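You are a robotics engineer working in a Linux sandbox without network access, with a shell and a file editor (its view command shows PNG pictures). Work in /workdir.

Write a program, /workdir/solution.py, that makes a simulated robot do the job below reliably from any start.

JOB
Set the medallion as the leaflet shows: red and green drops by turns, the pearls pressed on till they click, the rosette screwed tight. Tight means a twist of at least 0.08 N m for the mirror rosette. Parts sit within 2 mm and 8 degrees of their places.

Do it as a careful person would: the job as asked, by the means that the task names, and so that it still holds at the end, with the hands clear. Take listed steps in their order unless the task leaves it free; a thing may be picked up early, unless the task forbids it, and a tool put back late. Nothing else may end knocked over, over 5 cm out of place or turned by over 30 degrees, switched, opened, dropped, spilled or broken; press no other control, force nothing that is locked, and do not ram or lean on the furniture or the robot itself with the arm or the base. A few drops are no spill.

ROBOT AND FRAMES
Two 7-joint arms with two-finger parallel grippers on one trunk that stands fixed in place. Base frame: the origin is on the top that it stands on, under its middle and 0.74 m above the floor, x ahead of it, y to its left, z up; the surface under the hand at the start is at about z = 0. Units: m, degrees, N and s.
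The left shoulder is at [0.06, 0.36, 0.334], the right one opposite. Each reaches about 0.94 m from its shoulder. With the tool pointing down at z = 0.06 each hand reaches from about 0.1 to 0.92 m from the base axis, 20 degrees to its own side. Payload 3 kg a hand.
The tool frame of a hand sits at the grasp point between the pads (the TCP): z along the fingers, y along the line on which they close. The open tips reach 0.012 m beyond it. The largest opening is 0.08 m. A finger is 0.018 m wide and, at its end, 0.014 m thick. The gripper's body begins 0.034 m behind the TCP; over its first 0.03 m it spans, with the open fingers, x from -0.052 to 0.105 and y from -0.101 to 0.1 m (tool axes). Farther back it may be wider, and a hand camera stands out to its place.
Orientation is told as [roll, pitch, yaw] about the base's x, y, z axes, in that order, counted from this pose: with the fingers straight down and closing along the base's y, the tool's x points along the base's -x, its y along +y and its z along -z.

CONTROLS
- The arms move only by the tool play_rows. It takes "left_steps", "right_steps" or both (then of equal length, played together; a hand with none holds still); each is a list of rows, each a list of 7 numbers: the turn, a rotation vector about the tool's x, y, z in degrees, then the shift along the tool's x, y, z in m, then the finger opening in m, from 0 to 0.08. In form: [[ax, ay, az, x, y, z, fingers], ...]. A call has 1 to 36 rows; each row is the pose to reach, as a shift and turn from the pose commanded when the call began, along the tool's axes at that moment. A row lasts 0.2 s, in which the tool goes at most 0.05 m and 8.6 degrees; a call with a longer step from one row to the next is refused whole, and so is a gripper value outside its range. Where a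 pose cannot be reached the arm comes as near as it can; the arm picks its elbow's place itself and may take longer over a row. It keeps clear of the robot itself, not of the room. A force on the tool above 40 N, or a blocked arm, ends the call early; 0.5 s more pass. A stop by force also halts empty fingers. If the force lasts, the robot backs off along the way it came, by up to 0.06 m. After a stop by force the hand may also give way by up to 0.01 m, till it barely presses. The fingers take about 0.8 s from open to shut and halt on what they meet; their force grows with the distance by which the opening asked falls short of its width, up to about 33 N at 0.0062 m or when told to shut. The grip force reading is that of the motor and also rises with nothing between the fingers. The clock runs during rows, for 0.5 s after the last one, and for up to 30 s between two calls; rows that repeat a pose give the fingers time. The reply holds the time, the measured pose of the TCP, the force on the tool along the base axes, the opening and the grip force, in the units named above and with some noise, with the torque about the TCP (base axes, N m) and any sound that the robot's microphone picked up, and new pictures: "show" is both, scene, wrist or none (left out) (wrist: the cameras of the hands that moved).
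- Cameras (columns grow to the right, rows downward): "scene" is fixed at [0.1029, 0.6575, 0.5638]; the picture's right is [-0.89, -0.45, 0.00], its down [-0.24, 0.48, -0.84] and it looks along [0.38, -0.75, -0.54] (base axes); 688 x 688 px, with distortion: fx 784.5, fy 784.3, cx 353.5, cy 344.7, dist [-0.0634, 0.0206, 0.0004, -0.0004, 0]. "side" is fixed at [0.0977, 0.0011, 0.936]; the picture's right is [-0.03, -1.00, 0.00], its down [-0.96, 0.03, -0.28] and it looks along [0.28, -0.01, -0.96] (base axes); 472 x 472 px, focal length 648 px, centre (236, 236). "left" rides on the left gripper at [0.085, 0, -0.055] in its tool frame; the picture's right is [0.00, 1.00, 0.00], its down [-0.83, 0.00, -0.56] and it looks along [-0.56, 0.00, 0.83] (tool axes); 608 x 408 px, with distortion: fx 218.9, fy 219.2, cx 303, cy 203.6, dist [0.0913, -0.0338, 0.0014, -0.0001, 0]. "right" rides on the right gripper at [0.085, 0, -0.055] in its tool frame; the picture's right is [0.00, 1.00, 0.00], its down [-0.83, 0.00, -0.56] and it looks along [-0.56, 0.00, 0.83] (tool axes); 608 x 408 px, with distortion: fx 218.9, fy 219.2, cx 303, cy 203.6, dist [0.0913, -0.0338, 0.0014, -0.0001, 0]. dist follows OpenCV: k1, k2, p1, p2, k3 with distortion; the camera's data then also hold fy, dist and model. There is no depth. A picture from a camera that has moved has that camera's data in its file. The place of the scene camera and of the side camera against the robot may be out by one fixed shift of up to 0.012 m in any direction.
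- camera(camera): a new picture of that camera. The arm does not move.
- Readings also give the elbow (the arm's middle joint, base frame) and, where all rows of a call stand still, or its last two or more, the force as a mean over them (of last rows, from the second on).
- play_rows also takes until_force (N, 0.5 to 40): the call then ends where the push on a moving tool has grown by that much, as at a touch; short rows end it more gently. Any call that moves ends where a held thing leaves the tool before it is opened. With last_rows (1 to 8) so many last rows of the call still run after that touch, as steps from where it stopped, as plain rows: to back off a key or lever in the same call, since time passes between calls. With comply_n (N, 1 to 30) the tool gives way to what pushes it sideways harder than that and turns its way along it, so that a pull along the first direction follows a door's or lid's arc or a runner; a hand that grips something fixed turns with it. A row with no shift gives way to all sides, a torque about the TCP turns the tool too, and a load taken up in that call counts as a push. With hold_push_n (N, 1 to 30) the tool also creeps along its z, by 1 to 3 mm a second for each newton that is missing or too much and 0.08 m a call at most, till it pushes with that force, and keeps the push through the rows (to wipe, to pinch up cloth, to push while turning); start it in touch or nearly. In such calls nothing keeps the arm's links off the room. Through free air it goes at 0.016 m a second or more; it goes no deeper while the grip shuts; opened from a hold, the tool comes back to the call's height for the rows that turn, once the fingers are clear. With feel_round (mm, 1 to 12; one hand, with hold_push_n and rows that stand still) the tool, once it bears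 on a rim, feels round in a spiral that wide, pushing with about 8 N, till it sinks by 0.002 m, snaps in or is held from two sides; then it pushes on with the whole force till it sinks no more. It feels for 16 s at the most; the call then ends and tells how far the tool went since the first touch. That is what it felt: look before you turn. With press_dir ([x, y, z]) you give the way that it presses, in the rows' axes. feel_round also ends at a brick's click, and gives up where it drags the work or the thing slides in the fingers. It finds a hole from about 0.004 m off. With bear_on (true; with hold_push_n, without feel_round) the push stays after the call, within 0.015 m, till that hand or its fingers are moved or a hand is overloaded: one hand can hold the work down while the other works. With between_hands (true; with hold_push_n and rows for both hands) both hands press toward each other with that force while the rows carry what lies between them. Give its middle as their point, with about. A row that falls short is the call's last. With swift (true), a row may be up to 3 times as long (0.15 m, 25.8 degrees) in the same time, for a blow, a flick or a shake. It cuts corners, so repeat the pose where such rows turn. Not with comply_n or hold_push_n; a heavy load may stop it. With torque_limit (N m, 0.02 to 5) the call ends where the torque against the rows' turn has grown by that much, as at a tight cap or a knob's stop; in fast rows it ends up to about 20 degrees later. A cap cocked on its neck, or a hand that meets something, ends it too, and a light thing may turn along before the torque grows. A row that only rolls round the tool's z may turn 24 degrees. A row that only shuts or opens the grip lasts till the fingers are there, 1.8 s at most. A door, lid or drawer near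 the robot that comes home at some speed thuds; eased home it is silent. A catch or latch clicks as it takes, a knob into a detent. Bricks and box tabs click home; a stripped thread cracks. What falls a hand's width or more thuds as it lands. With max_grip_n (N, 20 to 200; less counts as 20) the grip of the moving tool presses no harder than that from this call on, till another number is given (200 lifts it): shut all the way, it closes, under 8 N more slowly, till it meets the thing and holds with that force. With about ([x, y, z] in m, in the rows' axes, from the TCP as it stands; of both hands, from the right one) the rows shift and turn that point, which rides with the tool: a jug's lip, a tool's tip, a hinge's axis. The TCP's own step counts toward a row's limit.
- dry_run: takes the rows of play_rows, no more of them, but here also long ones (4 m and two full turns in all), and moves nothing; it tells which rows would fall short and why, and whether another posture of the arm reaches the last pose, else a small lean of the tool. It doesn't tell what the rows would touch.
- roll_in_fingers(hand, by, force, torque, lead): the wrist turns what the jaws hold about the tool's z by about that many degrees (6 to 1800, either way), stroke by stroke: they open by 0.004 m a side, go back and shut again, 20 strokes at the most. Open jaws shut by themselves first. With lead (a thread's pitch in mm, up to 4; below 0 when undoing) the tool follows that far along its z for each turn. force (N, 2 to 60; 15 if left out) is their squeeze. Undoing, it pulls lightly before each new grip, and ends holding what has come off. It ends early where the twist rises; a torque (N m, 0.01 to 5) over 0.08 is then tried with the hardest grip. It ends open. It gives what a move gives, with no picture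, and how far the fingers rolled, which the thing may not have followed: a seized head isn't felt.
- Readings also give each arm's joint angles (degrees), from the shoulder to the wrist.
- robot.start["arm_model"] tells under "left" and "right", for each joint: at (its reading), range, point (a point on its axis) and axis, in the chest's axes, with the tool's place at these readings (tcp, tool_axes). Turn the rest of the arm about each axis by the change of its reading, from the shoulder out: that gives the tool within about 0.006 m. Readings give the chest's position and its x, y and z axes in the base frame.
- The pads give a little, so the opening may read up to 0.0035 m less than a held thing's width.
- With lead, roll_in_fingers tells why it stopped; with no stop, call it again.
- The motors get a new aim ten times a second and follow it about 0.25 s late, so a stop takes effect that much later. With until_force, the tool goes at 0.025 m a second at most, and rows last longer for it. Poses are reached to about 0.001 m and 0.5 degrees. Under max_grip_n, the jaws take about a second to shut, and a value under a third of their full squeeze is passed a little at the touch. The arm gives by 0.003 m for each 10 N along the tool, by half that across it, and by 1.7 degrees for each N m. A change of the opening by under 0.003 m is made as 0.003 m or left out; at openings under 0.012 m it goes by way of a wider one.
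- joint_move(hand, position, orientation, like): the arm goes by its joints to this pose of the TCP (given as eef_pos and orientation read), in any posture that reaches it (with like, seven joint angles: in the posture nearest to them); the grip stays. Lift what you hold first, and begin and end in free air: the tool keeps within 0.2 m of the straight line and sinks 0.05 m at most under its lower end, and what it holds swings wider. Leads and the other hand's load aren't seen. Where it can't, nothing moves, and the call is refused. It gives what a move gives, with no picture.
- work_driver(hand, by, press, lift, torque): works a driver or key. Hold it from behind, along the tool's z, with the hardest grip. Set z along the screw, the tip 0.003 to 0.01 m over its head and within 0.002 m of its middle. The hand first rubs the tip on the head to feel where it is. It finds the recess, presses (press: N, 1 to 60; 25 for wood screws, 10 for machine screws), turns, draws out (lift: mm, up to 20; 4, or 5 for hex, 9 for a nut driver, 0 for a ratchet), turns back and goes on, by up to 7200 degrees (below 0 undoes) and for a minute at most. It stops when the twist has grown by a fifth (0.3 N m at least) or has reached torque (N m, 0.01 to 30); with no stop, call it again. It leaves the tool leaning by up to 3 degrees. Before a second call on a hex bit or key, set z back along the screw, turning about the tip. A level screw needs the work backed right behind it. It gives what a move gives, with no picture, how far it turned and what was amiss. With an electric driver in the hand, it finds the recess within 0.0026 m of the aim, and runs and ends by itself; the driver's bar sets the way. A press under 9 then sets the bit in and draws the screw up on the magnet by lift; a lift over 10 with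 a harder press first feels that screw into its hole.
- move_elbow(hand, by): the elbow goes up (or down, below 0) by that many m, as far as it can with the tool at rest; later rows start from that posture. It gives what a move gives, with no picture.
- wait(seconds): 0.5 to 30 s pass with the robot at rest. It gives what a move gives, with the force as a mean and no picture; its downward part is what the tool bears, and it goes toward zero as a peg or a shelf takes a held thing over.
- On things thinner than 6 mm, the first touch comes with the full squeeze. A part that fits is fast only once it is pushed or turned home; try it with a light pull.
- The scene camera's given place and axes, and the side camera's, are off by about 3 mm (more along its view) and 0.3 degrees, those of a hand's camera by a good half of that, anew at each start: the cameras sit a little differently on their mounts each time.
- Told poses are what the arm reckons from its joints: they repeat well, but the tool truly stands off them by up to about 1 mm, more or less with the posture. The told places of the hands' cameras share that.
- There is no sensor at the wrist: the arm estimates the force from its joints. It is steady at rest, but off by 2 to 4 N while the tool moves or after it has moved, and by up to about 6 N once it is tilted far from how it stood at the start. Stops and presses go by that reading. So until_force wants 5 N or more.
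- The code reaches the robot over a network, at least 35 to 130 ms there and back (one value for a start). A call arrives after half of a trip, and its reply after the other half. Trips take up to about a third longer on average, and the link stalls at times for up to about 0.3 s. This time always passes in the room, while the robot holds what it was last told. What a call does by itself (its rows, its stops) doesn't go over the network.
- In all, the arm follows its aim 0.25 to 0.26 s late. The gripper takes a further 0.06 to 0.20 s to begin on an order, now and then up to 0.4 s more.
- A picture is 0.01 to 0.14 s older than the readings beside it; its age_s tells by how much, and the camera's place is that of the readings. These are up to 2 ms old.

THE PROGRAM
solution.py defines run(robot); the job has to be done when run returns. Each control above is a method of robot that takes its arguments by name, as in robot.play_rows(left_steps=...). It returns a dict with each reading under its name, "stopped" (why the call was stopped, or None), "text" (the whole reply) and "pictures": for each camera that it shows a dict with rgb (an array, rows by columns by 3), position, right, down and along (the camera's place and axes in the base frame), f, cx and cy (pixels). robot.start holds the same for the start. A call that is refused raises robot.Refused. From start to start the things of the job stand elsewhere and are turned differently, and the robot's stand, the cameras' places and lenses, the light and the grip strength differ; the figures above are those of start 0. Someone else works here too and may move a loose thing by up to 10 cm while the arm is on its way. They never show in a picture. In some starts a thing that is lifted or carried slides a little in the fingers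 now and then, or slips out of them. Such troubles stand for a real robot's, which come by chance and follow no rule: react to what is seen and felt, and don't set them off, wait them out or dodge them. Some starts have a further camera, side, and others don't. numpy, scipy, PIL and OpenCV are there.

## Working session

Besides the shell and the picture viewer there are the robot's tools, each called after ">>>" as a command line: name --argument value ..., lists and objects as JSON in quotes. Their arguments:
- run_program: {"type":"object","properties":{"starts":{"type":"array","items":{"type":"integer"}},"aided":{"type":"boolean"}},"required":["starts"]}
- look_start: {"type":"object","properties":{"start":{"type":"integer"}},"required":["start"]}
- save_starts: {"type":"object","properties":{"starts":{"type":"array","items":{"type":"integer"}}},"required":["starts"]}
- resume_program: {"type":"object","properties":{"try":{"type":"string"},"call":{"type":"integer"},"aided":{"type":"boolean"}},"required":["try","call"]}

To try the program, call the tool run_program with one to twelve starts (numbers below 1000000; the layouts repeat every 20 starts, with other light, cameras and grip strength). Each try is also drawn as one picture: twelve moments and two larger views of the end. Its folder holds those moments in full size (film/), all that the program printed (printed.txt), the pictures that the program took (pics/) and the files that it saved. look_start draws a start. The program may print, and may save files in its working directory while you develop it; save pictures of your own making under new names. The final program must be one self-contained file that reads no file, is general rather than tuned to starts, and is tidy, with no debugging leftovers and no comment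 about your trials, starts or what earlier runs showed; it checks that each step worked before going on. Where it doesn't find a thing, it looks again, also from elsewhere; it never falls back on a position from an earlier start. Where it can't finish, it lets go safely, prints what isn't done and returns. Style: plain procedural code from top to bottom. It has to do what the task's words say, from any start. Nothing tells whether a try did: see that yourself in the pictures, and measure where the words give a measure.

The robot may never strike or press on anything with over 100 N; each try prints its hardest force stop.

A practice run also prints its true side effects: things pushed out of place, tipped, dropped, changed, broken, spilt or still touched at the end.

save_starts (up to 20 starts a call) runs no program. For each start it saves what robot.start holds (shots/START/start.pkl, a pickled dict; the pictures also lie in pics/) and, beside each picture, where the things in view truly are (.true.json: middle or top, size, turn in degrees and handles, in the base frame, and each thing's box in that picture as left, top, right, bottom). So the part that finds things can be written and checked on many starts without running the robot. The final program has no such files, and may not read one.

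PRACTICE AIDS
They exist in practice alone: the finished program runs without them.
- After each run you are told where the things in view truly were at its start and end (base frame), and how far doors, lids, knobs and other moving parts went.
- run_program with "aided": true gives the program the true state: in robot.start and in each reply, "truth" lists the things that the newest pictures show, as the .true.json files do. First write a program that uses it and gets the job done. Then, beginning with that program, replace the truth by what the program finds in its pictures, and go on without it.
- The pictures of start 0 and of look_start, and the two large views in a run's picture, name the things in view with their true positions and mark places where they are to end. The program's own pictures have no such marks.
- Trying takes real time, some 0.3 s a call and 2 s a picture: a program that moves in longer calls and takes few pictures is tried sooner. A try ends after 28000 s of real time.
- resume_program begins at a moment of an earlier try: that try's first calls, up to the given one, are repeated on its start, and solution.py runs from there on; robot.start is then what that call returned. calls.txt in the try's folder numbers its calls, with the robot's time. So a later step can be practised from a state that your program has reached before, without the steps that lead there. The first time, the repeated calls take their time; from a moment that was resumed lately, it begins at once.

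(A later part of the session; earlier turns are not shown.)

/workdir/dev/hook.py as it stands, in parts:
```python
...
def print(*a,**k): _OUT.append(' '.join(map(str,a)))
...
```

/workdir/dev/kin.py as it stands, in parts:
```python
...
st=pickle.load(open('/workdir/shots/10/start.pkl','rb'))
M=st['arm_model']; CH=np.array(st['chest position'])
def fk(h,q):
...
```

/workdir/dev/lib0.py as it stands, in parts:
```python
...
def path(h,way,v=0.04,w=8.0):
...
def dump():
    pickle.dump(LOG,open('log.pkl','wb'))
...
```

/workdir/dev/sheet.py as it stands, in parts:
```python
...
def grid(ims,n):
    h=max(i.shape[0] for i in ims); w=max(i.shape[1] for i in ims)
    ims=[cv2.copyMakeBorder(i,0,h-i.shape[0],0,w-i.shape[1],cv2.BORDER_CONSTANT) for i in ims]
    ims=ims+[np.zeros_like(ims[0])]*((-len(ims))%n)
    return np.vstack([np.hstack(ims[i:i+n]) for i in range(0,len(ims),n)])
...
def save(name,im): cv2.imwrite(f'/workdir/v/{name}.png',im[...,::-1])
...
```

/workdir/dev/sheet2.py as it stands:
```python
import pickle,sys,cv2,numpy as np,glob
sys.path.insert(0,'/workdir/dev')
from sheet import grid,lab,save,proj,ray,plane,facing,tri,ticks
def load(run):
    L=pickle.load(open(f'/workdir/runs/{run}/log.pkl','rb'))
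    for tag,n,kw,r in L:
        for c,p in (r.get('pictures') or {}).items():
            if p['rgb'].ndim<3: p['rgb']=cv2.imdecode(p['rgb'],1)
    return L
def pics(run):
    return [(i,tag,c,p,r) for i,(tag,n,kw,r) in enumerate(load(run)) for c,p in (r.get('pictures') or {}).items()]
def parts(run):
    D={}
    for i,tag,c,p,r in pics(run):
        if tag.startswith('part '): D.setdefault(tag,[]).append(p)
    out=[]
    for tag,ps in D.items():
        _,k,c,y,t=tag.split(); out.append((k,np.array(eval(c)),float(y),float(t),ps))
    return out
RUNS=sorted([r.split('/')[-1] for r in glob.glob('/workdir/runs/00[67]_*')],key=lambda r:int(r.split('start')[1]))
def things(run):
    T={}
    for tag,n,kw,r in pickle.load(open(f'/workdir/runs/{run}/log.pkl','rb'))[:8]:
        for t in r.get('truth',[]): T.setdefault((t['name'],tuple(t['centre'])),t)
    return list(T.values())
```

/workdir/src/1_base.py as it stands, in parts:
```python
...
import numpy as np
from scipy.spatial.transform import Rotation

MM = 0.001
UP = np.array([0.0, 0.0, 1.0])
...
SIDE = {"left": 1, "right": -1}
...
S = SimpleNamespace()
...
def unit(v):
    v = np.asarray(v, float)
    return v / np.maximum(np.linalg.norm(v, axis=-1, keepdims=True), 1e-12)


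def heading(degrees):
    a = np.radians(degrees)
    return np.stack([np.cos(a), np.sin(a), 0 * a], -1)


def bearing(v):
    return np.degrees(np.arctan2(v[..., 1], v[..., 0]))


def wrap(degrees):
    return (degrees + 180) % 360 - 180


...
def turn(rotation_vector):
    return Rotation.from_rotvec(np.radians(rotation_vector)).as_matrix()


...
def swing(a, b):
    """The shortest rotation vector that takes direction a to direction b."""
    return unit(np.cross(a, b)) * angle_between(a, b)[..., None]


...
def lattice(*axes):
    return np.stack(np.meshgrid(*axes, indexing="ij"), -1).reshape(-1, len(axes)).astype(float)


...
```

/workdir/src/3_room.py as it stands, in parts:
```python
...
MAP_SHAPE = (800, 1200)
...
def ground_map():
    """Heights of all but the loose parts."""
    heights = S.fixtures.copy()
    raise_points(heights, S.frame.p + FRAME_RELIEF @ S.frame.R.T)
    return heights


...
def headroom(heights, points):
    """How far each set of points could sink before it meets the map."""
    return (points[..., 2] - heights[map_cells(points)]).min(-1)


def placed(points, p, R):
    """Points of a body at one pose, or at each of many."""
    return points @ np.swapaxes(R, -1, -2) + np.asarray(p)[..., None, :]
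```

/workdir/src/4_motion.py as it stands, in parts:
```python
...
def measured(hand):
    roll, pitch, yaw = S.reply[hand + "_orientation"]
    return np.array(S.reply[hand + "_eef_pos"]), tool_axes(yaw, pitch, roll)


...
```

View /workdir/v/a.png

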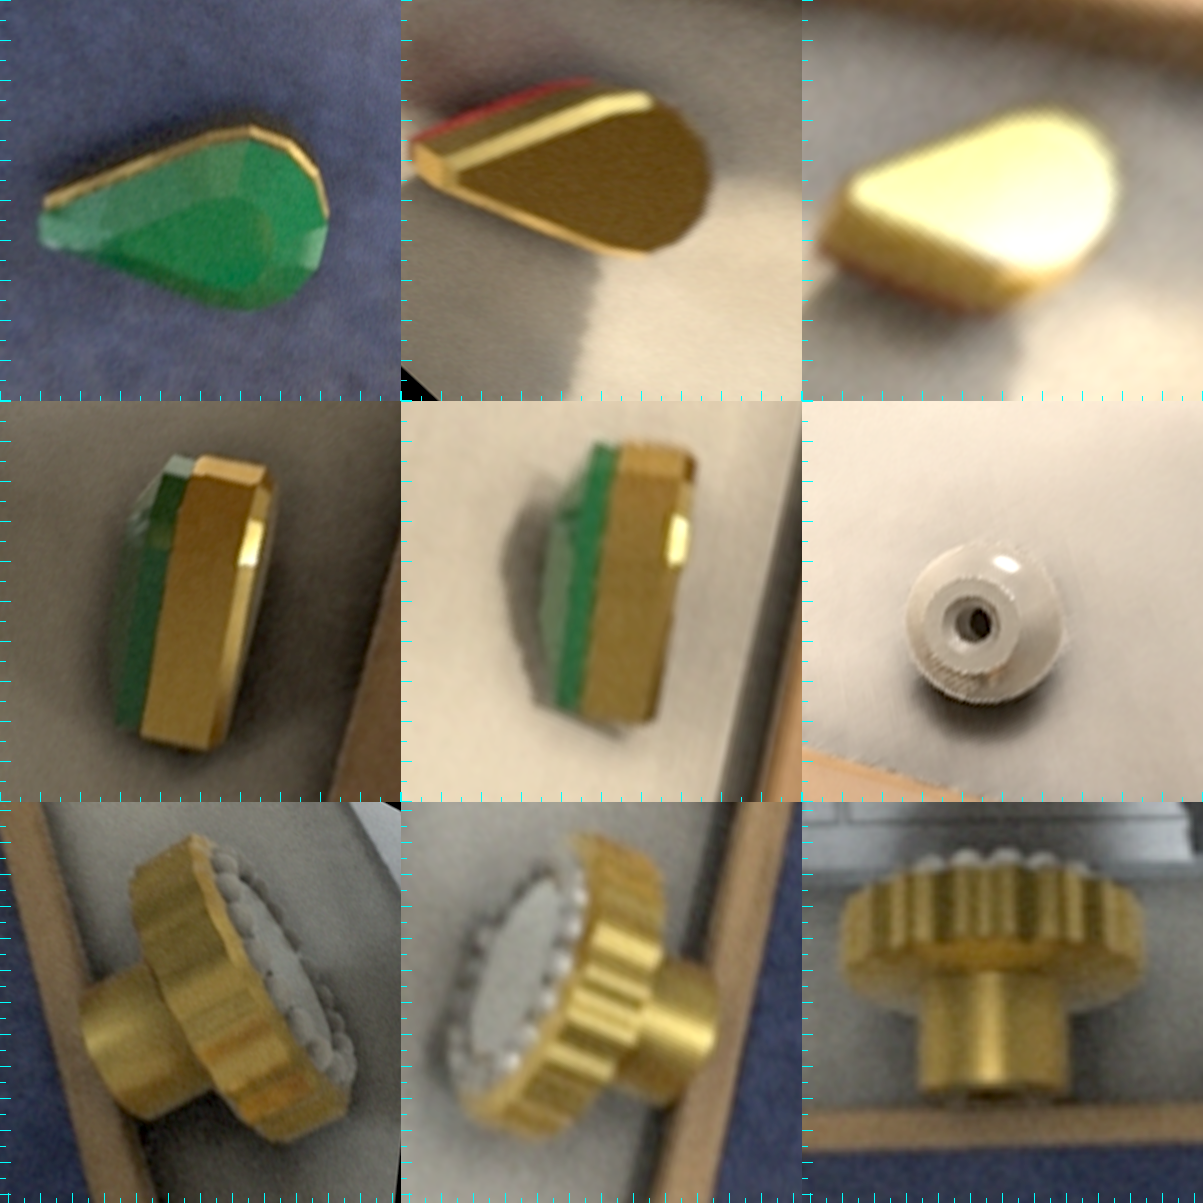

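```bash
cd /workdir
sed -i 's/^from scipy.spatial.transform import Rotation/from scipy.spatial import ConvexHull\nfrom scipy.spatial.transform import Rotation/' src/1_base.py
cat > src/2_shapes.py <<'EOF'


# ---------------------------------------------------------------- the things of the job (sizes in mm)

def circle(radius, count=24):
    return radius * heading(np.arange(count) * 360 / count)[:, :2]


def drop_outline(grow=0.0):
    """A drop from above, anticlockwise, with its round end toward +x."""
    arc = (8.45 + grow) * heading(np.linspace(-105, 105, 11))[:, :2] + [5.5, 0]
    return np.vstack([arc, [[-14 - grow, 1.6 + 0.7 * grow], [-14 - grow, -1.6 - 0.7 * grow]]])


def stack(*layers):
    return np.vstack([np.column_stack([outline, np.full(len(outline), z)]) for outline, z in layers]) * MM


def along_line(a, b, step):
    count = int(np.linalg.norm(b - a) / step) + 1
    return a + (b - a) * ((np.arange(count) + 0.5) / count)[:, None]


def hidden_by(planes, points, directions):
    """Whether the rays from the points pass through the convex piece that the planes bound."""
    slope = directions @ planes[:, :3].T
    depth = points @ planes[:, :3].T + planes[:, 3] + 0.1 * MM
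    reach = -depth / np.where(abs(slope) < 1e-9, 1e-9, slope)
    enter = np.where(slope < 0, reach, 0).max(-1)
    return np.where(slope >= 0, reach, 1).min(-1) > np.maximum(enter, 0)


def make_shape(pieces, holds):
    """A part made of convex pieces, each a colour and its corners, with the lines (middle, direction) to grip it on."""
    rng = np.random.default_rng(0)
    shape = SimpleNamespace(colours=[colour for colour, _ in pieces], planes=[])
    skin, ridges = [], []
    for index, (_, corners) in enumerate(pieces):
        hull = ConvexHull(corners)
        triangles, normals = corners[hull.simplices], hull.equations[:, :3]
        shape.planes.append(np.unique(hull.equations.round(6), axis=0))
        areas = np.linalg.norm(np.cross(*(triangles[:, 1:] - triangles[:, :1]).swapaxes(0, 1)), axis=1) / 2
        faces = rng.choice(len(areas), int(areas.sum() / (0.25 * MM) ** 2), p=areas / areas.sum())
        points = np.einsum("ij,ijk->ik", rng.dirichlet([1, 1, 1], len(faces)), triangles[faces])
        skin.append(np.column_stack([points, normals[faces], np.full(len(faces), index)]))
        for face, corner in np.ndindex(len(areas), 3):
            other = hull.neighbors[face, corner]
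            if other > face and normals[face] @ normals[other] < 0.9995:
                a, b = np.delete(triangles[face], corner, 0)
                ridges += [[*point, *unit(b - a), *normals[face], *normals[other]] for point in along_line(a, b, 0.8 * MM)]
    skin = np.vstack(skin)
    outside = skin[:, :3] + 0.3 * MM * skin[:, 3:6]
    skin = skin[np.all([(outside @ planes[:, :3].T + planes[:, 3]).max(1) > 0 for planes in shape.planes], 0)]
    shape.skin, shape.ridges = skin[:, :3], np.array(ridges)
    shape.hull = np.vstack([corners for _, corners in pieces])
    shape.bottom = -shape.hull[:, 2].min()

    gap, picks = np.full(len(skin), np.inf), [0]
    while len(picks) < 400:
        gap = np.minimum(gap, np.linalg.norm(shape.skin - shape.skin[picks[-1]], axis=1))
        picks.append(gap.argmax())
    shape.spots, shape.normals, shape.piece = skin[picks, :3], skin[picks, 3:6], skin[picks, 6].astype(int)
    shape.spot_area = len(skin) * 0.25 ** 2 / len(picks)
    shape.in_sight = np.array([~np.any([hidden_by(planes, shape.spots, way) for planes in shape.planes], 0)
                               for way in DIRECTIONS])
    shape.hold_middles = np.array([middle for middle, _ in holds]) * MM
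    shape.hold_lines = unit([direction for _, direction in holds])
    return shape


def drop_shape(colour):
    girdle = drop_outline(-0.4)
    cup = stack((drop_outline(-0.9), -6.5), (drop_outline(), -5.5), (drop_outline(), 0.5))
    gem = stack((girdle, 0.5), (girdle, 3.0), (girdle * 0.55 + [1.0, 0], 6.5))
    holds = [((5.5, 0, -1), heading(90 + a)) for a in (-12, 0, 12)] + [((0, 0, -1), (1, 0, 0)), ((2, 0, 0), UP)]
    return make_shape([("gold", cup), (colour, gem)], holds)


def pearl_shape():
    ball = stack(*[(circle(np.sqrt(64 - z * z), 18), z) for z in (-6, -4, -2, 0, 2, 4, 5.7, 7, 7.9)])
    return make_shape([("white", ball)], [((0, 0, 0), way) for way in DIRECTIONS if abs(way[2]) < 0.7] + [((0, 0, 0), UP)])


def rosette_shape():
    pieces = [("gold", stack((circle(9), -12), (circle(9), 0))), ("gold", stack((circle(18.3), 0), (circle(18.3), 10))),
              ("white", stack((circle(15.8), 10), (circle(15), 11.7)))]
    return make_shape(pieces, [((0, 0, 5), heading(a)) for a in range(0, 180, 5)] + [((0, 0, 0), UP)])


def frame_relief():
    """The frame's upper side; the origin is on the middle of the gold plate and +x points at a pin."""
    spots = lattice(*[np.arange(-73, 73, 0.6)] * 2)
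    spots = spots[np.hypot(*spots.T) < 73]
    radius = np.hypot(*spots.T)
    heights = np.interp(radius, [62, 66, 73], [0, -3, -9])
    near_pin = heading(wrap(6 * bearing(spots)) / 6)[:, :2] * radius[:, None]
    near_seat = heading(wrap(6 * (bearing(spots) - 30)) / 6)[:, :2] * radius[:, None] - [SEAT_RADIUS / MM, 0]
    outer, inner = [ConvexHull(drop_outline(grow)).equations for grow in (2.1, 0.6)]
    inside = [(near_seat @ sides[:, :2].T + sides[:, 2]).max(1) < 0 for sides in (outer, inner)]
    heights[inside[0] & ~inside[1]] = 4
    heights[(np.hypot(near_pin[:, 0] - PIN_RADIUS / MM, near_pin[:, 1]) < 1.2) | (radius < 2.2)] = 8
    return np.column_stack([spots, heights]) * MM


def spread_directions(count):
    z = 1 - (2 * np.arange(count) + 1) / count
    return heading(137.508 * np.arange(count)) * np.sqrt(1 - z * z)[:, None] + UP * z[:, None]


BOARD_TOP, PLATE_TOP = 0.010, 0.034
SEAT_RADIUS, PIN_RADIUS = 0.029, 0.053
DIRECTIONS = spread_directions(200)
SHAPES = {"red": drop_shape("red"), "green": drop_shape("green"), "pearl": pearl_shape(), "rosette": rosette_shape()}
FRAME_RELIEF = frame_relief()
EOF
cat > src/5_sight.py <<'EOF'


# ---------------------------------------------------------------- pictures

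def make_view(hand):
    """The newest picture of a hand's camera, with maps of how surely (-1 to 1) each pixel has each colour."""
    picture = S.reply["pictures"][hand]
    view = SimpleNamespace(hand=hand, lens=picture, tool=measured(hand), opening=S.reply[hand + "_width"])
    view.rgb = cv2.GaussianBlur(picture["rgb"].astype(np.float32), (0, 0), 0.7)
    red, green, blue = np.log(view.rgb + 6).transpose(2, 0, 1)
    u, v = red - green, blue - green
    lead = {"gold": np.minimum(-v - 0.85 * u - 0.31, u + 0.12), "red": u + 0.6 * v - 0.33,
            "green": np.minimum(-u - 0.06, -u - 0.35 * v - 0.15), "felt": np.minimum(v - 0.05, u + 0.4),
            "white": np.minimum(0.22 - np.hypot(u - 0.06, v + 0.1), 0.03)}
    view.colour = {name: np.clip(lead[name] / 0.1, -1, 1) for name in lead}
    view.yellow = view.rgb[..., :2].min(2) - view.rgb[..., 2]
    place_camera(view)
    return view


def place_camera(view):
    R, mount = view.tool[1], S.mount[view.hand]
    view.place = np.asarray(view.lens["position"]) + R @ mount[:3]
    view.axes = turn(R @ np.degrees(mount[3:])) @ np.stack([view.lens[k] for k in ("right", "down", "along")], 1)


def pixels(view, points):
    x, y, z = np.moveaxis(((points - view.place) @ view.axes).astype(np.float32), -1, 0)
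    z = np.maximum(z, 0.01)
    x, y = x / z, y / z
    k1, k2, p1, p2 = map(float, view.lens["dist"][:4])
    r2 = np.minimum(x * x + y * y, 3.0)
    stretch = 1 + r2 * (k1 + k2 * r2)
    column = float(view.lens["f"]) * (x * stretch + 2 * p1 * x * y + p2 * (r2 + 2 * x * x)) + float(view.lens["cx"])
    row = float(view.lens["fy"]) * (y * stretch + p1 * (r2 + 2 * y * y) + 2 * p2 * x * y) + float(view.lens["cy"])
    return np.stack([column, row], -1)


def sample(image, where):
    """The image's values at these pixels; zero outside it."""
    flat = where.reshape(-1, 2).astype(np.float32)
    padded = np.vstack([flat, np.zeros((512 - len(flat) % 512, 2), np.float32)]).reshape(-1, 512, 2)
    values = cv2.remap(image, padded, None, cv2.INTER_LINEAR).reshape(-1, *image.shape[2:])
    return values[:len(flat)].reshape(where.shape[:-1] + image.shape[2:])


def open_pixels(view):
    """1 where the camera sees past the hand and what it holds."""
    mask = np.zeros(view.rgb.shape[:2], np.float32)
    mask[4:385, 4:-4] = 1
    for side in (1, -1):
        for low, high in (((-10, 0, -8), (10, 15.5, 13)), ((-11, 2, -34), (12, 27, -8))):
            corners = (lattice(*zip(low, high)) * MM + [0, view.opening / 2, 0]) * [1, side, 1]
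            outline = cv2.convexHull(pixels(view, placed(corners, *view.tool)))
            cv2.fillConvexPoly(mask, np.rint(outline).astype(np.int32), 0)
    return mask


def in_sight(view, points, heights, start=3 * MM):
    """Which of the points no finger and nothing on the map hides."""
    steps = start + np.arange(20) ** 1.5 * MM
    rays = points[..., None, :] + unit(view.place - points)[..., None, :] * steps[:, None]
    return (headroom(heights, rays) > -0.5 * MM) & (sample(open_pixels(view), pixels(view, points)) > 0.99)


# ---------------------------------------------------------------- fitting outlines to edges

EDGE_STEPS = np.arange(-7, 7.1, 0.5)


def edge_profiles(view, image, points, tangents, signed=False):
    """Look across an outline for edges.

    Gives, for each point, by how many pixels it crosses the outline as it moves by a metre along x, y and z,
    and how much of an edge lies at each step across.
    """
    here = pixels(view, points)
    across = unit(pixels(view, points + tangents * MM) - here)[:, ::-1] * [1, -1]
    rates = np.stack([np.sum((pixels(view, points + step) - here) * across, 1) for step in np.eye(3) * MM], 1) / MM
    spots = here[:, None] + across[:, None] * EDGE_STEPS[:, None]
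    before, after = [sample(image, spots + across[:, None] * side) for side in (-0.7, 0.7)]
    rise = np.maximum(after - before, 0) if signed else np.linalg.norm(after - before, axis=-1)
    strength = rise / np.hypot(rise.max(1, keepdims=True), 0.06 * sample(view.rgb, here).mean(1, keepdims=True) + 1)
    peaks = (strength >= np.roll(strength, 1, 1)) & (strength >= np.roll(strength, -1, 1))
    crest = cv2.dilate(peaks.astype(np.float32), np.ones((1, 3))) if len(points) else peaks
    return rates, strength ** 2 * crest


def settle_on_edges(slopes, profiles, freedom, window=3.0, expected=0.0):
    """The change of the unknowns that brings the outline onto the edges, and how well it then fits (0 to 1).

    freedom is how far each unknown may well be from the change that is expected.
    """
    change, stiffness = np.zeros(slopes.shape[1]), 1 / np.asarray(freedom) ** 2
    for width in np.geomspace(window, 0.8, 14):
        weights = profiles * np.exp(-0.5 * ((EDGE_STEPS - (slopes @ change)[:, None]) / width) ** 2)
        mass = weights.sum(1)
        trust = slopes.T * (mass / (mass + 0.3))
        change = np.linalg.solve(trust @ slopes + np.diag(stiffness),
                                 trust @ (weights @ EDGE_STEPS / (mass + 1e-9)) + stiffness * expected)
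    return change, np.sum(mass / (mass + 0.3)) / max(len(mass), 1)


def body_slopes(rates, points, middle):
    return np.hstack([rates, np.cross(points - middle, rates)])


def nudge(body, change):
    body.p, body.R = body.p + change[:3], turn(np.degrees(change[3:6])) @ body.R


def part_outline(view, kind, p, R):
    """Points and tangents of the outlines that a part's pieces show to the camera."""
    if kind == "pearl":
        way = unit(view.place - p)
        sideways = turn(swing(UP, way)) @ heading(np.arange(0, 360, 6.0)).T
        dip = 8 * MM / np.linalg.norm(view.place - p)
        return p + 8 * MM * (sideways.T * np.sqrt(1 - dip ** 2) + way * dip), np.cross(way, sideways.T)
    shape = SHAPES[kind]
    points, tangents, normal, other = np.hsplit(shape.ridges, 4)
    ways = unit((view.place - p) @ R - points)
    keep = np.flatnonzero(np.sum(normal * ways, 1) * np.sum(other * ways, 1) < 0)
    keep = keep[~np.any([hidden_by(planes, points[keep], ways[keep]) for planes in shape.planes], 0)]
    return placed(points[keep], p, R), tangents[keep] @ R.T


# ---------------------------------------------------------------- the frame

def frame_edges(view, heights):
    """The rims of the teal discs and of the dark seats that the camera sees, with the gold on their right."""
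    points, tangents = [], []
    for k in range(12):
        R = S.frame.R @ turn(UP * 30 * k)
        outline = stack((drop_outline(0.6) if k % 2 else circle(5.6), 0.2))
        outline = placed(outline + [SEAT_RADIUS if k % 2 else PIN_RADIUS, 0, 0], S.frame.p, R)
        for a, b in zip(outline, np.roll(outline, -1, 0)):
            wall_hides_floor = k % 2 and np.cross(b - a, view.place - a)[2] < 0
            side = along_line(a, b, 1.5 * MM) + UP * 3.8 * MM * wall_hides_floor
            points += list(side)
            tangents += [unit(b - a)] * len(side)
    points, tangents = np.array(points), np.array(tangents)
    keep = in_sight(view, points, heights)
    return points[keep], tangents[keep]
EOF
cat > dev/env.py <<'EOF'
import sys,glob,time
sys.path.insert(0,'/workdir/dev')
import sheet2 as sh
import os
for _f in sorted(glob.glob('/workdir/src/*.py')): exec(compile(open(_f).read(),_f,'exec'))
np.set_printoptions(precision=2,suppress=True,linewidth=170)
def mk(c,r):
    S.reply=r; return make_view(c)
def fresh():
    S.mount={h:np.zeros(6) for h in SIDE}; S.held=None; S.parts=[]; S.fixtures=np.zeros(MAP_SHAPE,np.float32)
def crop(view,c,half,res,pts=(),gam=0.75):
    d=unit(c-view.place); a=unit(np.cross(d,UP+[1e-3,0,0])); b=np.cross(d,a); t=np.arange(-half,half+res/2,res)
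    X=c+t[None,:,None]*a+t[:,None,None]*b
    im=cv2.remap(view.lens['rgb'],pixels(view,X),None,cv2.INTER_CUBIC); im=np.ascontiguousarray(((im/255.)**gam*255).astype(np.uint8))
    for P,col in pts:
        if len(P)==0: continue
        w=P-view.place; w=view.place+w*(np.linalg.norm(c-view.place)/(w@d))[:,None]-c
        for u,v in zip((w@a+half)/res,(w@b+half)/res): cv2.circle(im,(int(u*16),int(v*16)),10,col,-1,cv2.LINE_AA,4)
    return im
EOF
cat > dev/t1.py <<'EOF'
from env import *
def fit(views,cal):
    for it in range(4):
        J=[];P=[]; H=ground_map()
        for v in views:
            X,T=frame_edges(v,H); a,pr=edge_profiles(v,v.yellow,X,T,True)
            R=v.tool[1]
            J.append(np.hstack([body_slopes(a,X,S.frame.p),-a@R,-np.cross(X-v.place,a)@R])); P.append(pr)
        m=S.mount[v.hand]
        fr=[.01,.01,1e-6 if cal else .01,1e-6,1e-6,.1]+([.002]*3+[.002]*3 if cal else [1e-7]*6)
        ch,q=settle_on_edges(np.vstack(J),np.vstack(P),fr,4 if it<2 else 1.5,np.r_[np.zeros(6),-m*cal])
        nudge(S.frame,ch); S.mount[v.hand]=m+ch[6:]
        for v in views: place_camera(v)
    return q
t=time.time(); CAL={}
for run in sh.RUNS:
    fresh(); fr=[np.array(t['centre']) for t in sh.things(run) if 'frame' in t['name']][0]*[1,1,0]+UP*PLATE_TOP
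    P=sh.pics(run)
    for hand in SIDE:
        S.frame=SimpleNamespace(p=fr.copy(),R=np.eye(3))
        V=[mk(c,r) for i,tag,c,p,r in P if tag=='calib' and c==hand]
        q=fit(V,1); s=f"{run[4:]:8s}{hand[0]} q{q:.2f} mount {S.mount[hand][:3]*1e3} {np.degrees(S.mount[hand][3:])} frame {(S.frame.p-fr)[:2]*1e3} {bearing(S.frame.R[:,0]):.2f} |"
        f0=S.frame.p.copy()
        for v in V:
            S.frame.p=f0.copy(); fit([v],0); s+=' '+np.array2string((S.frame.p-f0)*1e3,precision=1)
        print(s)
    CAL[run]=S.mount
import pickle; pickle.dump(CAL,open('/workdir/dev/cal.pkl','wb')); print(time.time()-t)
sh.save('a',sh.grid([crop(v,fr,0.07,0.00023,[(frame_edges(v,ground_map())[0],(255,0,255))]) for v in V[2:]],2))
EOF
cd dev && time python t1.py
```

```text
start0  l q0.13 mount [-1.81 -1.3   6.32] [-0.3   0.13  0.01] frame [0.45 0.09] 0.97 | [ 0.2 -0.6  5.5] [ 0.  -0.3 -0.4] [ 1.4 -1.7  6.4] [ 0.1  1.1 -3.6]
start0  r q0.14 mount [-0.68  3.93  5.62] [ 0.15  0.03 -0.01] frame [-0.52  0.12] -0.97 | [ 5.1  2.5 -3.4] [-2.7 -0.3  2. ] [-1.7  1.9  2.9] [-3.6  3.4  2.9]
start1  l q0.11 mount [-0.14 -4.08 -2.85] [-0.05  0.06  0.01] frame [-0.66  0.79] 4.26 | [-0.3  4.7 -0.5] [-1.5  2.9 -6.2] [ 1.8 -2.1  3.5] [ 2.7  2.8 -0.7]
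start1  r q0.16 mount [-1.07  3.61  4.82] [ 0.06  0.   -0.01] frame [-0.43 -0.55] -0.39 | [ 0.1 -3.1  8.9] [-1.3  0.3 -0.9] [3.1 4.6 2.6] [-0.7 -2.8 -4.7]
start3  l q0.15 mount [-1.08 -2.19  4.09] [ 0.02 -0.02  0.01] frame [-0.17 -0.21] -0.01 | [ 1.5  0.4 -2.2] [-0.8  0.9 -1.1] [ 0.3 -2.4  0.1] [-2.1 -2.4  2.4]
start3  r q0.15 mount [-0.89 -0.87  4.43] [ 0.02 -0.06 -0.  ] frame [ 2.82 -2.73] -0.73 | [-0.4 -5.2  5. ] [ 1.4 -0.6  0.7] [-0.4  2.2  2.8] [ 0.7 -1.2  0.7]
start6  l q0.18 mount [1.86 2.52 2.2 ] [ 0.14  0.05 -0.01] frame [ 1.06 -0.02] 0.18 | [-0.  -1.   3.9] [-0.4 -1.5  4.4] [-1.1  1.9 -1.8] [-0.2  0.2 -0.2]
start6  r q0.14 mount [-1.43  0.63 -2.17] [-0.1  -0.17 -0.  ] frame [-0.56  0.11] -1.14 | [-2.3 -1.   2.3] [-0.8 -3.6 -0.6] [-3.   0.8  0.5] [-2.3  2.3 -6.8]
start7  l q0.16 mount [ 0.01  1.24 -5.45] [-0.11  0.08 -0.  ] frame [-0.68  0.28] -0.05 | [ 3.4  0.8 -7.5] [-0.3 -1.7 -3.1] [-0.5 -0.9 -0.3] [-0.6  1.  -1.7]
start7  r q0.16 mount [0.01 3.37 2.48] [ 0.03  0.08 -0.01] frame [-1.28 -0.49] -0.66 | [ 0.9 -3.6  8.8] [ 2.1 -2.8 -0.8] [ 2.6  7.8 -2. ] [ 0.8 -1.9 -1.3]
start8  l q0.17 mount [-1.94 -5.04  2.38] [-0.06 -0.    0.02] frame [-3.31 -1.24] 2.36 | [  1.2   1.1 -13.2] [1.5 2.  2.4] [ 2.3 -2.4  3.3] [-2.8 -3.4 -1.5]
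start8  r q0.13 mount [1.62 1.67 3.33] [ 0.15 -0.06 -0.  ] frame [1.08 0.51] -0.76 | [ 3.2 -1.9  3.4] [-0.4  3.7  8.6] [-0.5  1.2 10.2] [ 0.6 -2.2  2.5]
start9  l q0.15 mount [-2.44 -2.39  4.16] [0.06 0.03 0.  ] frame [0.83 0.25] 0.31 | [1.5 3.5 5.7] [-0.5  0.4 -0. ] [ 2.7 -1.2  5.2] [ 0.1  0.7 -1.6]
start9  r q0.16 mount [-3.09  0.39  1.85] [-0.07 -0.14 -0.  ] frame [-1.01  0.21] -2.15 | [ 0.7 -1.6 -5.2] [ 0.1 -0.1 -5.7] [-0.6 -0.2  6. ] [-2.2  2.6 -2. ]
start11 l q0.11 mount [-0.5  -4.18 -4.2 ] [ 0.01 -0.06  0.01] frame [ 0.94 -0.95] 3.01 | [-0.7  2.3 -7.8] [ 3.   5.5 -3.6] [ 0.5 -2.5 -6.1] [-2.8 -2.3 -9.9]
start11 r q0.11 mount [0.34 3.93 1.47] [ 0.09  0.01 -0.01] frame [0.06 1.36] -6.24 | [-0.6  2.2  4.3] [ 4.8 -1.3  3.7] [ 1.9  0.9 -1.8] [-0.3  1.2  3.2]
start12 l q0.12 mount [-0.48 -5.1  -3.52] [-0.06 -0.04  0.02] frame [-0.32  0.97] 2.36 | [-1.2  5.9 -4.5] [  2.7  -1.4 -10.8] [  1.8  -3.9 -10. ] [-2.  -4.7  7.3]
start12 r q0.17 mount [ 1.87 -0.28  2.91] [ 0.02 -0.05  0.  ] frame [ 2.99 -2.67] -0.70 | [ 0.8 -5.2  3.7] [ 1.2 -3.4  2.1] [1.9 2.9 4.4] [1.2 4.6 1.1]
start14 l q0.16 mount [ 0.16 -2.99 -4.64] [ 0.06 -0.03  0.01] frame [0.36 0.17] 1.35 | [-3.3 -0.  -4.2] [ 4.1  2.4 -7.4] [ 1.  -1.6 -6.6] [-1.7 -3.8  3.2]
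start14 r q0.14 mount [-2.42 -0.33  7.4 ] [-0.1  -0.03 -0.  ] frame [ 2.16 -0.22] -0.98 | [ 0.4  1.8 -0. ] [-0.9  0.5  4.6] [-2.   0.  -4.1] [-1.4 -0.6 -4. ]
start17 l q0.13 mount [-1.1  -1.65  4.15] [-0.03  0.12  0.  ] frame [-0.59 -0.08] 0.35 | [ 1.8  1.1 -1.6] [ 0.4 -0.4 -1.5] [ 0.3 -4.   0.9] [-5.7 -4.4 -1.4]
start17 r q0.13 mount [-0.76  0.41  1.87] [-0.04  0.08 -0.  ] frame [0.47 0.3 ] -1.83 | [ 1.2 -3.7  8.8] [0.1 0.1 0.5] [-0.1 -2.8  0.5] [ 2.4 -1.7  0.1]
start18 l q0.15 mount [-0.45 -4.03  2.81] [0.03 0.02 0.01] frame [-2.02 -0.29] 1.56 | [ 2.3  5.2 -3. ] [-0.  -0.6 -2.1] [ 0.4 -1.7 -0.6] [-3.8 -4.7 -4.4]
start18 r q0.13 mount [1.31 3.47 5.51] [-0.06  0.06 -0.01] frame [1.45 1.54] -2.08 | [ 3.3 -5.3 -0.1] [ 4.5  2.2 -3.5] [ 4.9  2.4 -0.2] [-2.5  2.7  6.8]
15.856606006622314
real	0m18.371s
user	0m18.704s
sys	0m0.297s
```

```bash
cd /workdir && sed -i 's/\[:, ::-1\] \* \[1, -1\]/[:, ::-1] * [-1, 1]/' src/5_sight.py && cd dev && python t1.py
```

```text
start0  l q0.76 mount [1.84 0.83 0.1 ] [-0.13  0.51 -0.  ] frame [-0.51  0.65] -0.08 | [ 0.1 -0.   0. ] [-0.   0.   0.2] [-0.   0.1 -0.2] [-0.1 -0.1 -0.1]
start0  r q0.79 mount [-1.21 -1.56  1.86] [-0.06  0.46  0.01] frame [-0.08 -0.36] 0.09 | [0.  0.1 0. ] [ 0.1 -0.1 -0.1] [-0.1  0.   0.2] [ 0.1  0.  -0.1]
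start1  l q0.77 mount [-0.08  2.43  0.82] [-0.11  0.52 -0.01] frame [-0.23 -0.03] -0.00 | [ 0.1  0.1 -0. ] [-0.2 -0.  -0.1] [ 0.  -0.1  0.2] [ 0.1 -0.  -0. ]
start1  r q0.76 mount [-1.42 -1.28  1.75] [-0.1   0.63 -0.01] frame [-0.24  0.06] 0.11 | [ 0.  -0.   0.1] [-0.1  0.1 -0.1] [ 0.1 -0.  -0.1] [-0.1  0.   0.1]
start3  l q0.74 mount [-0.52  2.26  0.35] [0.01 0.43 0.  ] frame [0.52 0.46] 0.01 | [ 0.1 -0.1  0.2] [-0.1  0.2 -0.1] [ 0.  -0.1  0. ] [-0.1  0.  -0.2]
start3  r q0.75 mount [-2.3  -1.6   1.46] [-0.19  0.52 -0.01] frame [-0.11  1.01] -0.11 | [-0.  -0.  -0.1] [-0.  -0.1 -0.1] [-0.   0.3  0.1] [ 0.2 -0.1  0.2]
start6  l q0.72 mount [-2.87  0.26  2.44] [0.1  0.43 0.01] frame [-0.02  0.11] 0.07 | [-0.  -0.   0.1] [0.1 0.1 0.2] [-0.2  0.  -0. ] [ 0.  -0.  -0.3]
start6  r q0.76 mount [-1.41 -0.38  3.33] [-0.06  0.49 -0.02] frame [0.08 0.17] -0.05 | [0.2 0.  0.4] [-0.3  0.  -0.3] [ 0.3 -0.  -0.2] [-0.3  0.  -0.1]
start7  l q0.73 mount [-2.53  1.44  4.53] [-0.    0.61 -0.  ] frame [-0.18 -0.29] 0.01 | [ 0. -0. -0.] [0.  0.1 0. ] [-0.   0.   0.1] [ 0. -0. -0.]
start7  r q0.76 mount [-0.64 -1.14 -0.09] [0.02 0.56 0.01] frame [-0.51 -0.15] -0.01 | [ 0.1  0.1 -0.2] [-0.  -0.1 -0. ] [0.1 0.1 0.1] [-0.  -0.1  0.1]
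start8  l q0.73 mount [-1.35  1.54  1.88] [-0.04  0.48 -0.03] frame [-0.11  0.04] 0.02 | [ 0.1 -0.   0.6] [-0.3  0.2 -0.5] [ 0.1 -0.3 -0. ] [-0.   0.1 -0.1]
start8  r q0.75 mount [-0.93 -2.45  0.31] [ 0.    0.51 -0.  ] frame [0.43 0.41] -0.07 | [ 0.7  0.  -0.4] [-0.4  0.  -0.3] [ 0.2 -0.2  0.1] [-0.2  0.3  0.1]
start9  l q0.70 mount [-2.31  1.8   2.06] [0.05 0.29 0.01] frame [1.78 0.36] -0.28 | [-0.2  0.2 -0.1] [ 0.1 -0.3  0.2] [-0.1 -0.   0.1] [ 0.2 -0.1  0.1]
start9  r q0.75 mount [ 0.07 -1.31  2.56] [-0.01  0.37 -0.  ] frame [0.03 0.41] -0.04 | [-0.2 -0.1  0.3] [ 0.   0.1 -0. ] [-0.   0.1 -0. ] [ 0.1 -0.1 -0.1]
start11 l q0.70 mount [0.11 3.09 4.21] [-0.03  0.44 -0.01] frame [ 0.26 -0.08] -0.01 | [ 0.1 -0.3  0.4] [ 0.1  0.2 -0.2] [ 0.   0.3 -0.3] [-0.4 -0.1 -0.2]
start11 r q0.75 mount [ 0.68 -1.63  1.41] [0.08 0.37 0.  ] frame [-0.54 -0.11] -0.06 | [0.  0.1 0.2] [-0.  -0.2  0.1] [ 0.   0.1 -0.1] [-0.2 -0.1 -0.2]
start12 l q0.75 mount [-1.16  2.88  2.2 ] [-0.04  0.63 -0.01] frame [-0.4  -0.46] 0.08 | [-0.   0.1  0.3] [-0.1 -0.1 -0.1] [ 0.1  0.  -0.1] [-0.  -0.  -0.1]
start12 r q0.78 mount [ 0.49 -0.49 -0.33] [-0.09  0.48  0.01] frame [0.01 1.13] -0.00 | [ 0.  -0.2 -0.2] [-0.1  0.1  0. ] [-0.1  0.1  0.1] [0.2 0.  0. ]
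start14 l q0.77 mount [0.69 2.87 0.34] [ 0.06  0.45 -0.  ] frame [0.09 0.46] 0.03 | [0.1 0.1 0.2] [-0.1  0.  -0.4] [-0.1 -0.   0. ] [ 0.1 -0.2  0.2]
start14 r q0.77 mount [ 0.33 -0.73  1.21] [0.01 0.6  0.  ] frame [-0.45  0.12] -0.00 | [ 0.  -0.  -0.1] [ 0.   0.1 -0. ] [ 0.  -0.1  0.1] [-0.   0.   0.1]
start17 l q0.73 mount [0.88 1.85 0.35] [-0.05  0.41 -0.  ] frame [0.01 0.4 ] -0.02 | [ 0.1  0.1 -0.1] [-0.1 -0.  -0. ] [-0.1 -0.1  0.1] [ 0.2 -0.1  0.1]
start17 r q0.73 mount [ 0.96 -1.96  0.18] [ 0.04  0.48 -0.  ] frame [-0.34  0.04] -0.22 | [-0.   0.3 -0.1] [ 0.2 -0.1 -0.1] [ 0.  -0.1  0.1] [-0.2 -0.  -0. ]
start18 l q0.74 mount [ 0.87  1.79 -1.41] [-0.12  0.47  0.01] frame [0.34 0.34] -0.11 | [-0.2  0.1  0.1] [ 0.1 -0.1 -0.1] [-0.  -0.1 -0.1] [0.1 0.  0.1]
start18 r q0.76 mount [ 0.49 -1.86 -0.29] [-0.05  0.41  0.  ] frame [0.15 0.27] -0.17 | [-0.2  0.  -0.1] [0.1 0.1 0.3] [ 0.1 -0.   0. ] [-0.  -0.2 -0.2]
16.585739135742188
```

```bash
cd /workdir/dev && cat > t2.py <<'EOF'
from env import *
import pickle; CAL=pickle.load(open('cal.pkl','rb'))
ims=[]
for run in ['006_start0','007_start1','006_start7','007_start11']:
    fresh(); S.mount=CAL[run]; P=sh.pics(run)
    for hand in SIDE:
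        v=[mk(c,r) for i,tag,c,p,r in P if tag=='calib' and c==hand][3]
        w=v.opening/2*1e3
        pts=np.vstack([along_line(np.array(a)*[1,s,1],np.array(b)*[1,s,1],1.) for s in(1,-1) for a,b in[((9,w,12),(9,w+14.5,12)),((9,w,12),(9,w,-5.5)),((9,w,12),(-9,w,12)),((9,w+14.5,12),(9,w+14.5,0))]])*MM
        ims.append(sh.lab(crop(v,v.tool[0]+v.tool[1]@[0.005,0,0.005],0.03,0.0002,[(placed(pts,*v.tool),(255,0,255))],0.6),run+hand))
        print(run,hand,v.lens['cx'],v.lens['cy'],v.lens['f'],v.lens['age_s'],(np.array(v.lens['position'])-v.tool[0])@v.tool[1]*1e3,np.array(v.lens['along'])@v.tool[1]*100)
sh.save('a',sh.grid(ims,4))
EOF
python t2.py
```

```text
006_start0 left 303.0 203.6 218.9 0.028 [ 84.24  -1.14 -54.75] [-56.19   0.17  82.72]
006_start0 right 303.0 203.6 218.9 0.032 [ 84.6    1.43 -54.35] [-56.38   0.2   82.59]
007_start1 left 303.0 203.6 218.9 0.03 [ 84.24  -1.41 -54.95] [-56.2    0.02  82.72]
007_start1 right 303.0 203.6 218.9 0.039 [ 84.54   1.65 -54.41] [-56.23  -0.09  82.69]
006_start7 left 303.0 203.6 218.9 0.034 [ 84.17  -1.16 -54.95] [-56.27   0.16  82.66]
006_start7 right 303.0 203.6 218.9 0.042 [ 84.71   1.7  -54.2 ] [-56.38  -0.08  82.6 ]
007_start11 left 303.0 203.6 218.9 0.044 [ 84.21  -0.94 -54.9 ] [-56.19  -0.03  82.72]
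007_start11 right 303.0 203.6 218.9 0.031 [ 84.57   1.93 -54.2 ] [-56.24   0.01  82.69]
```

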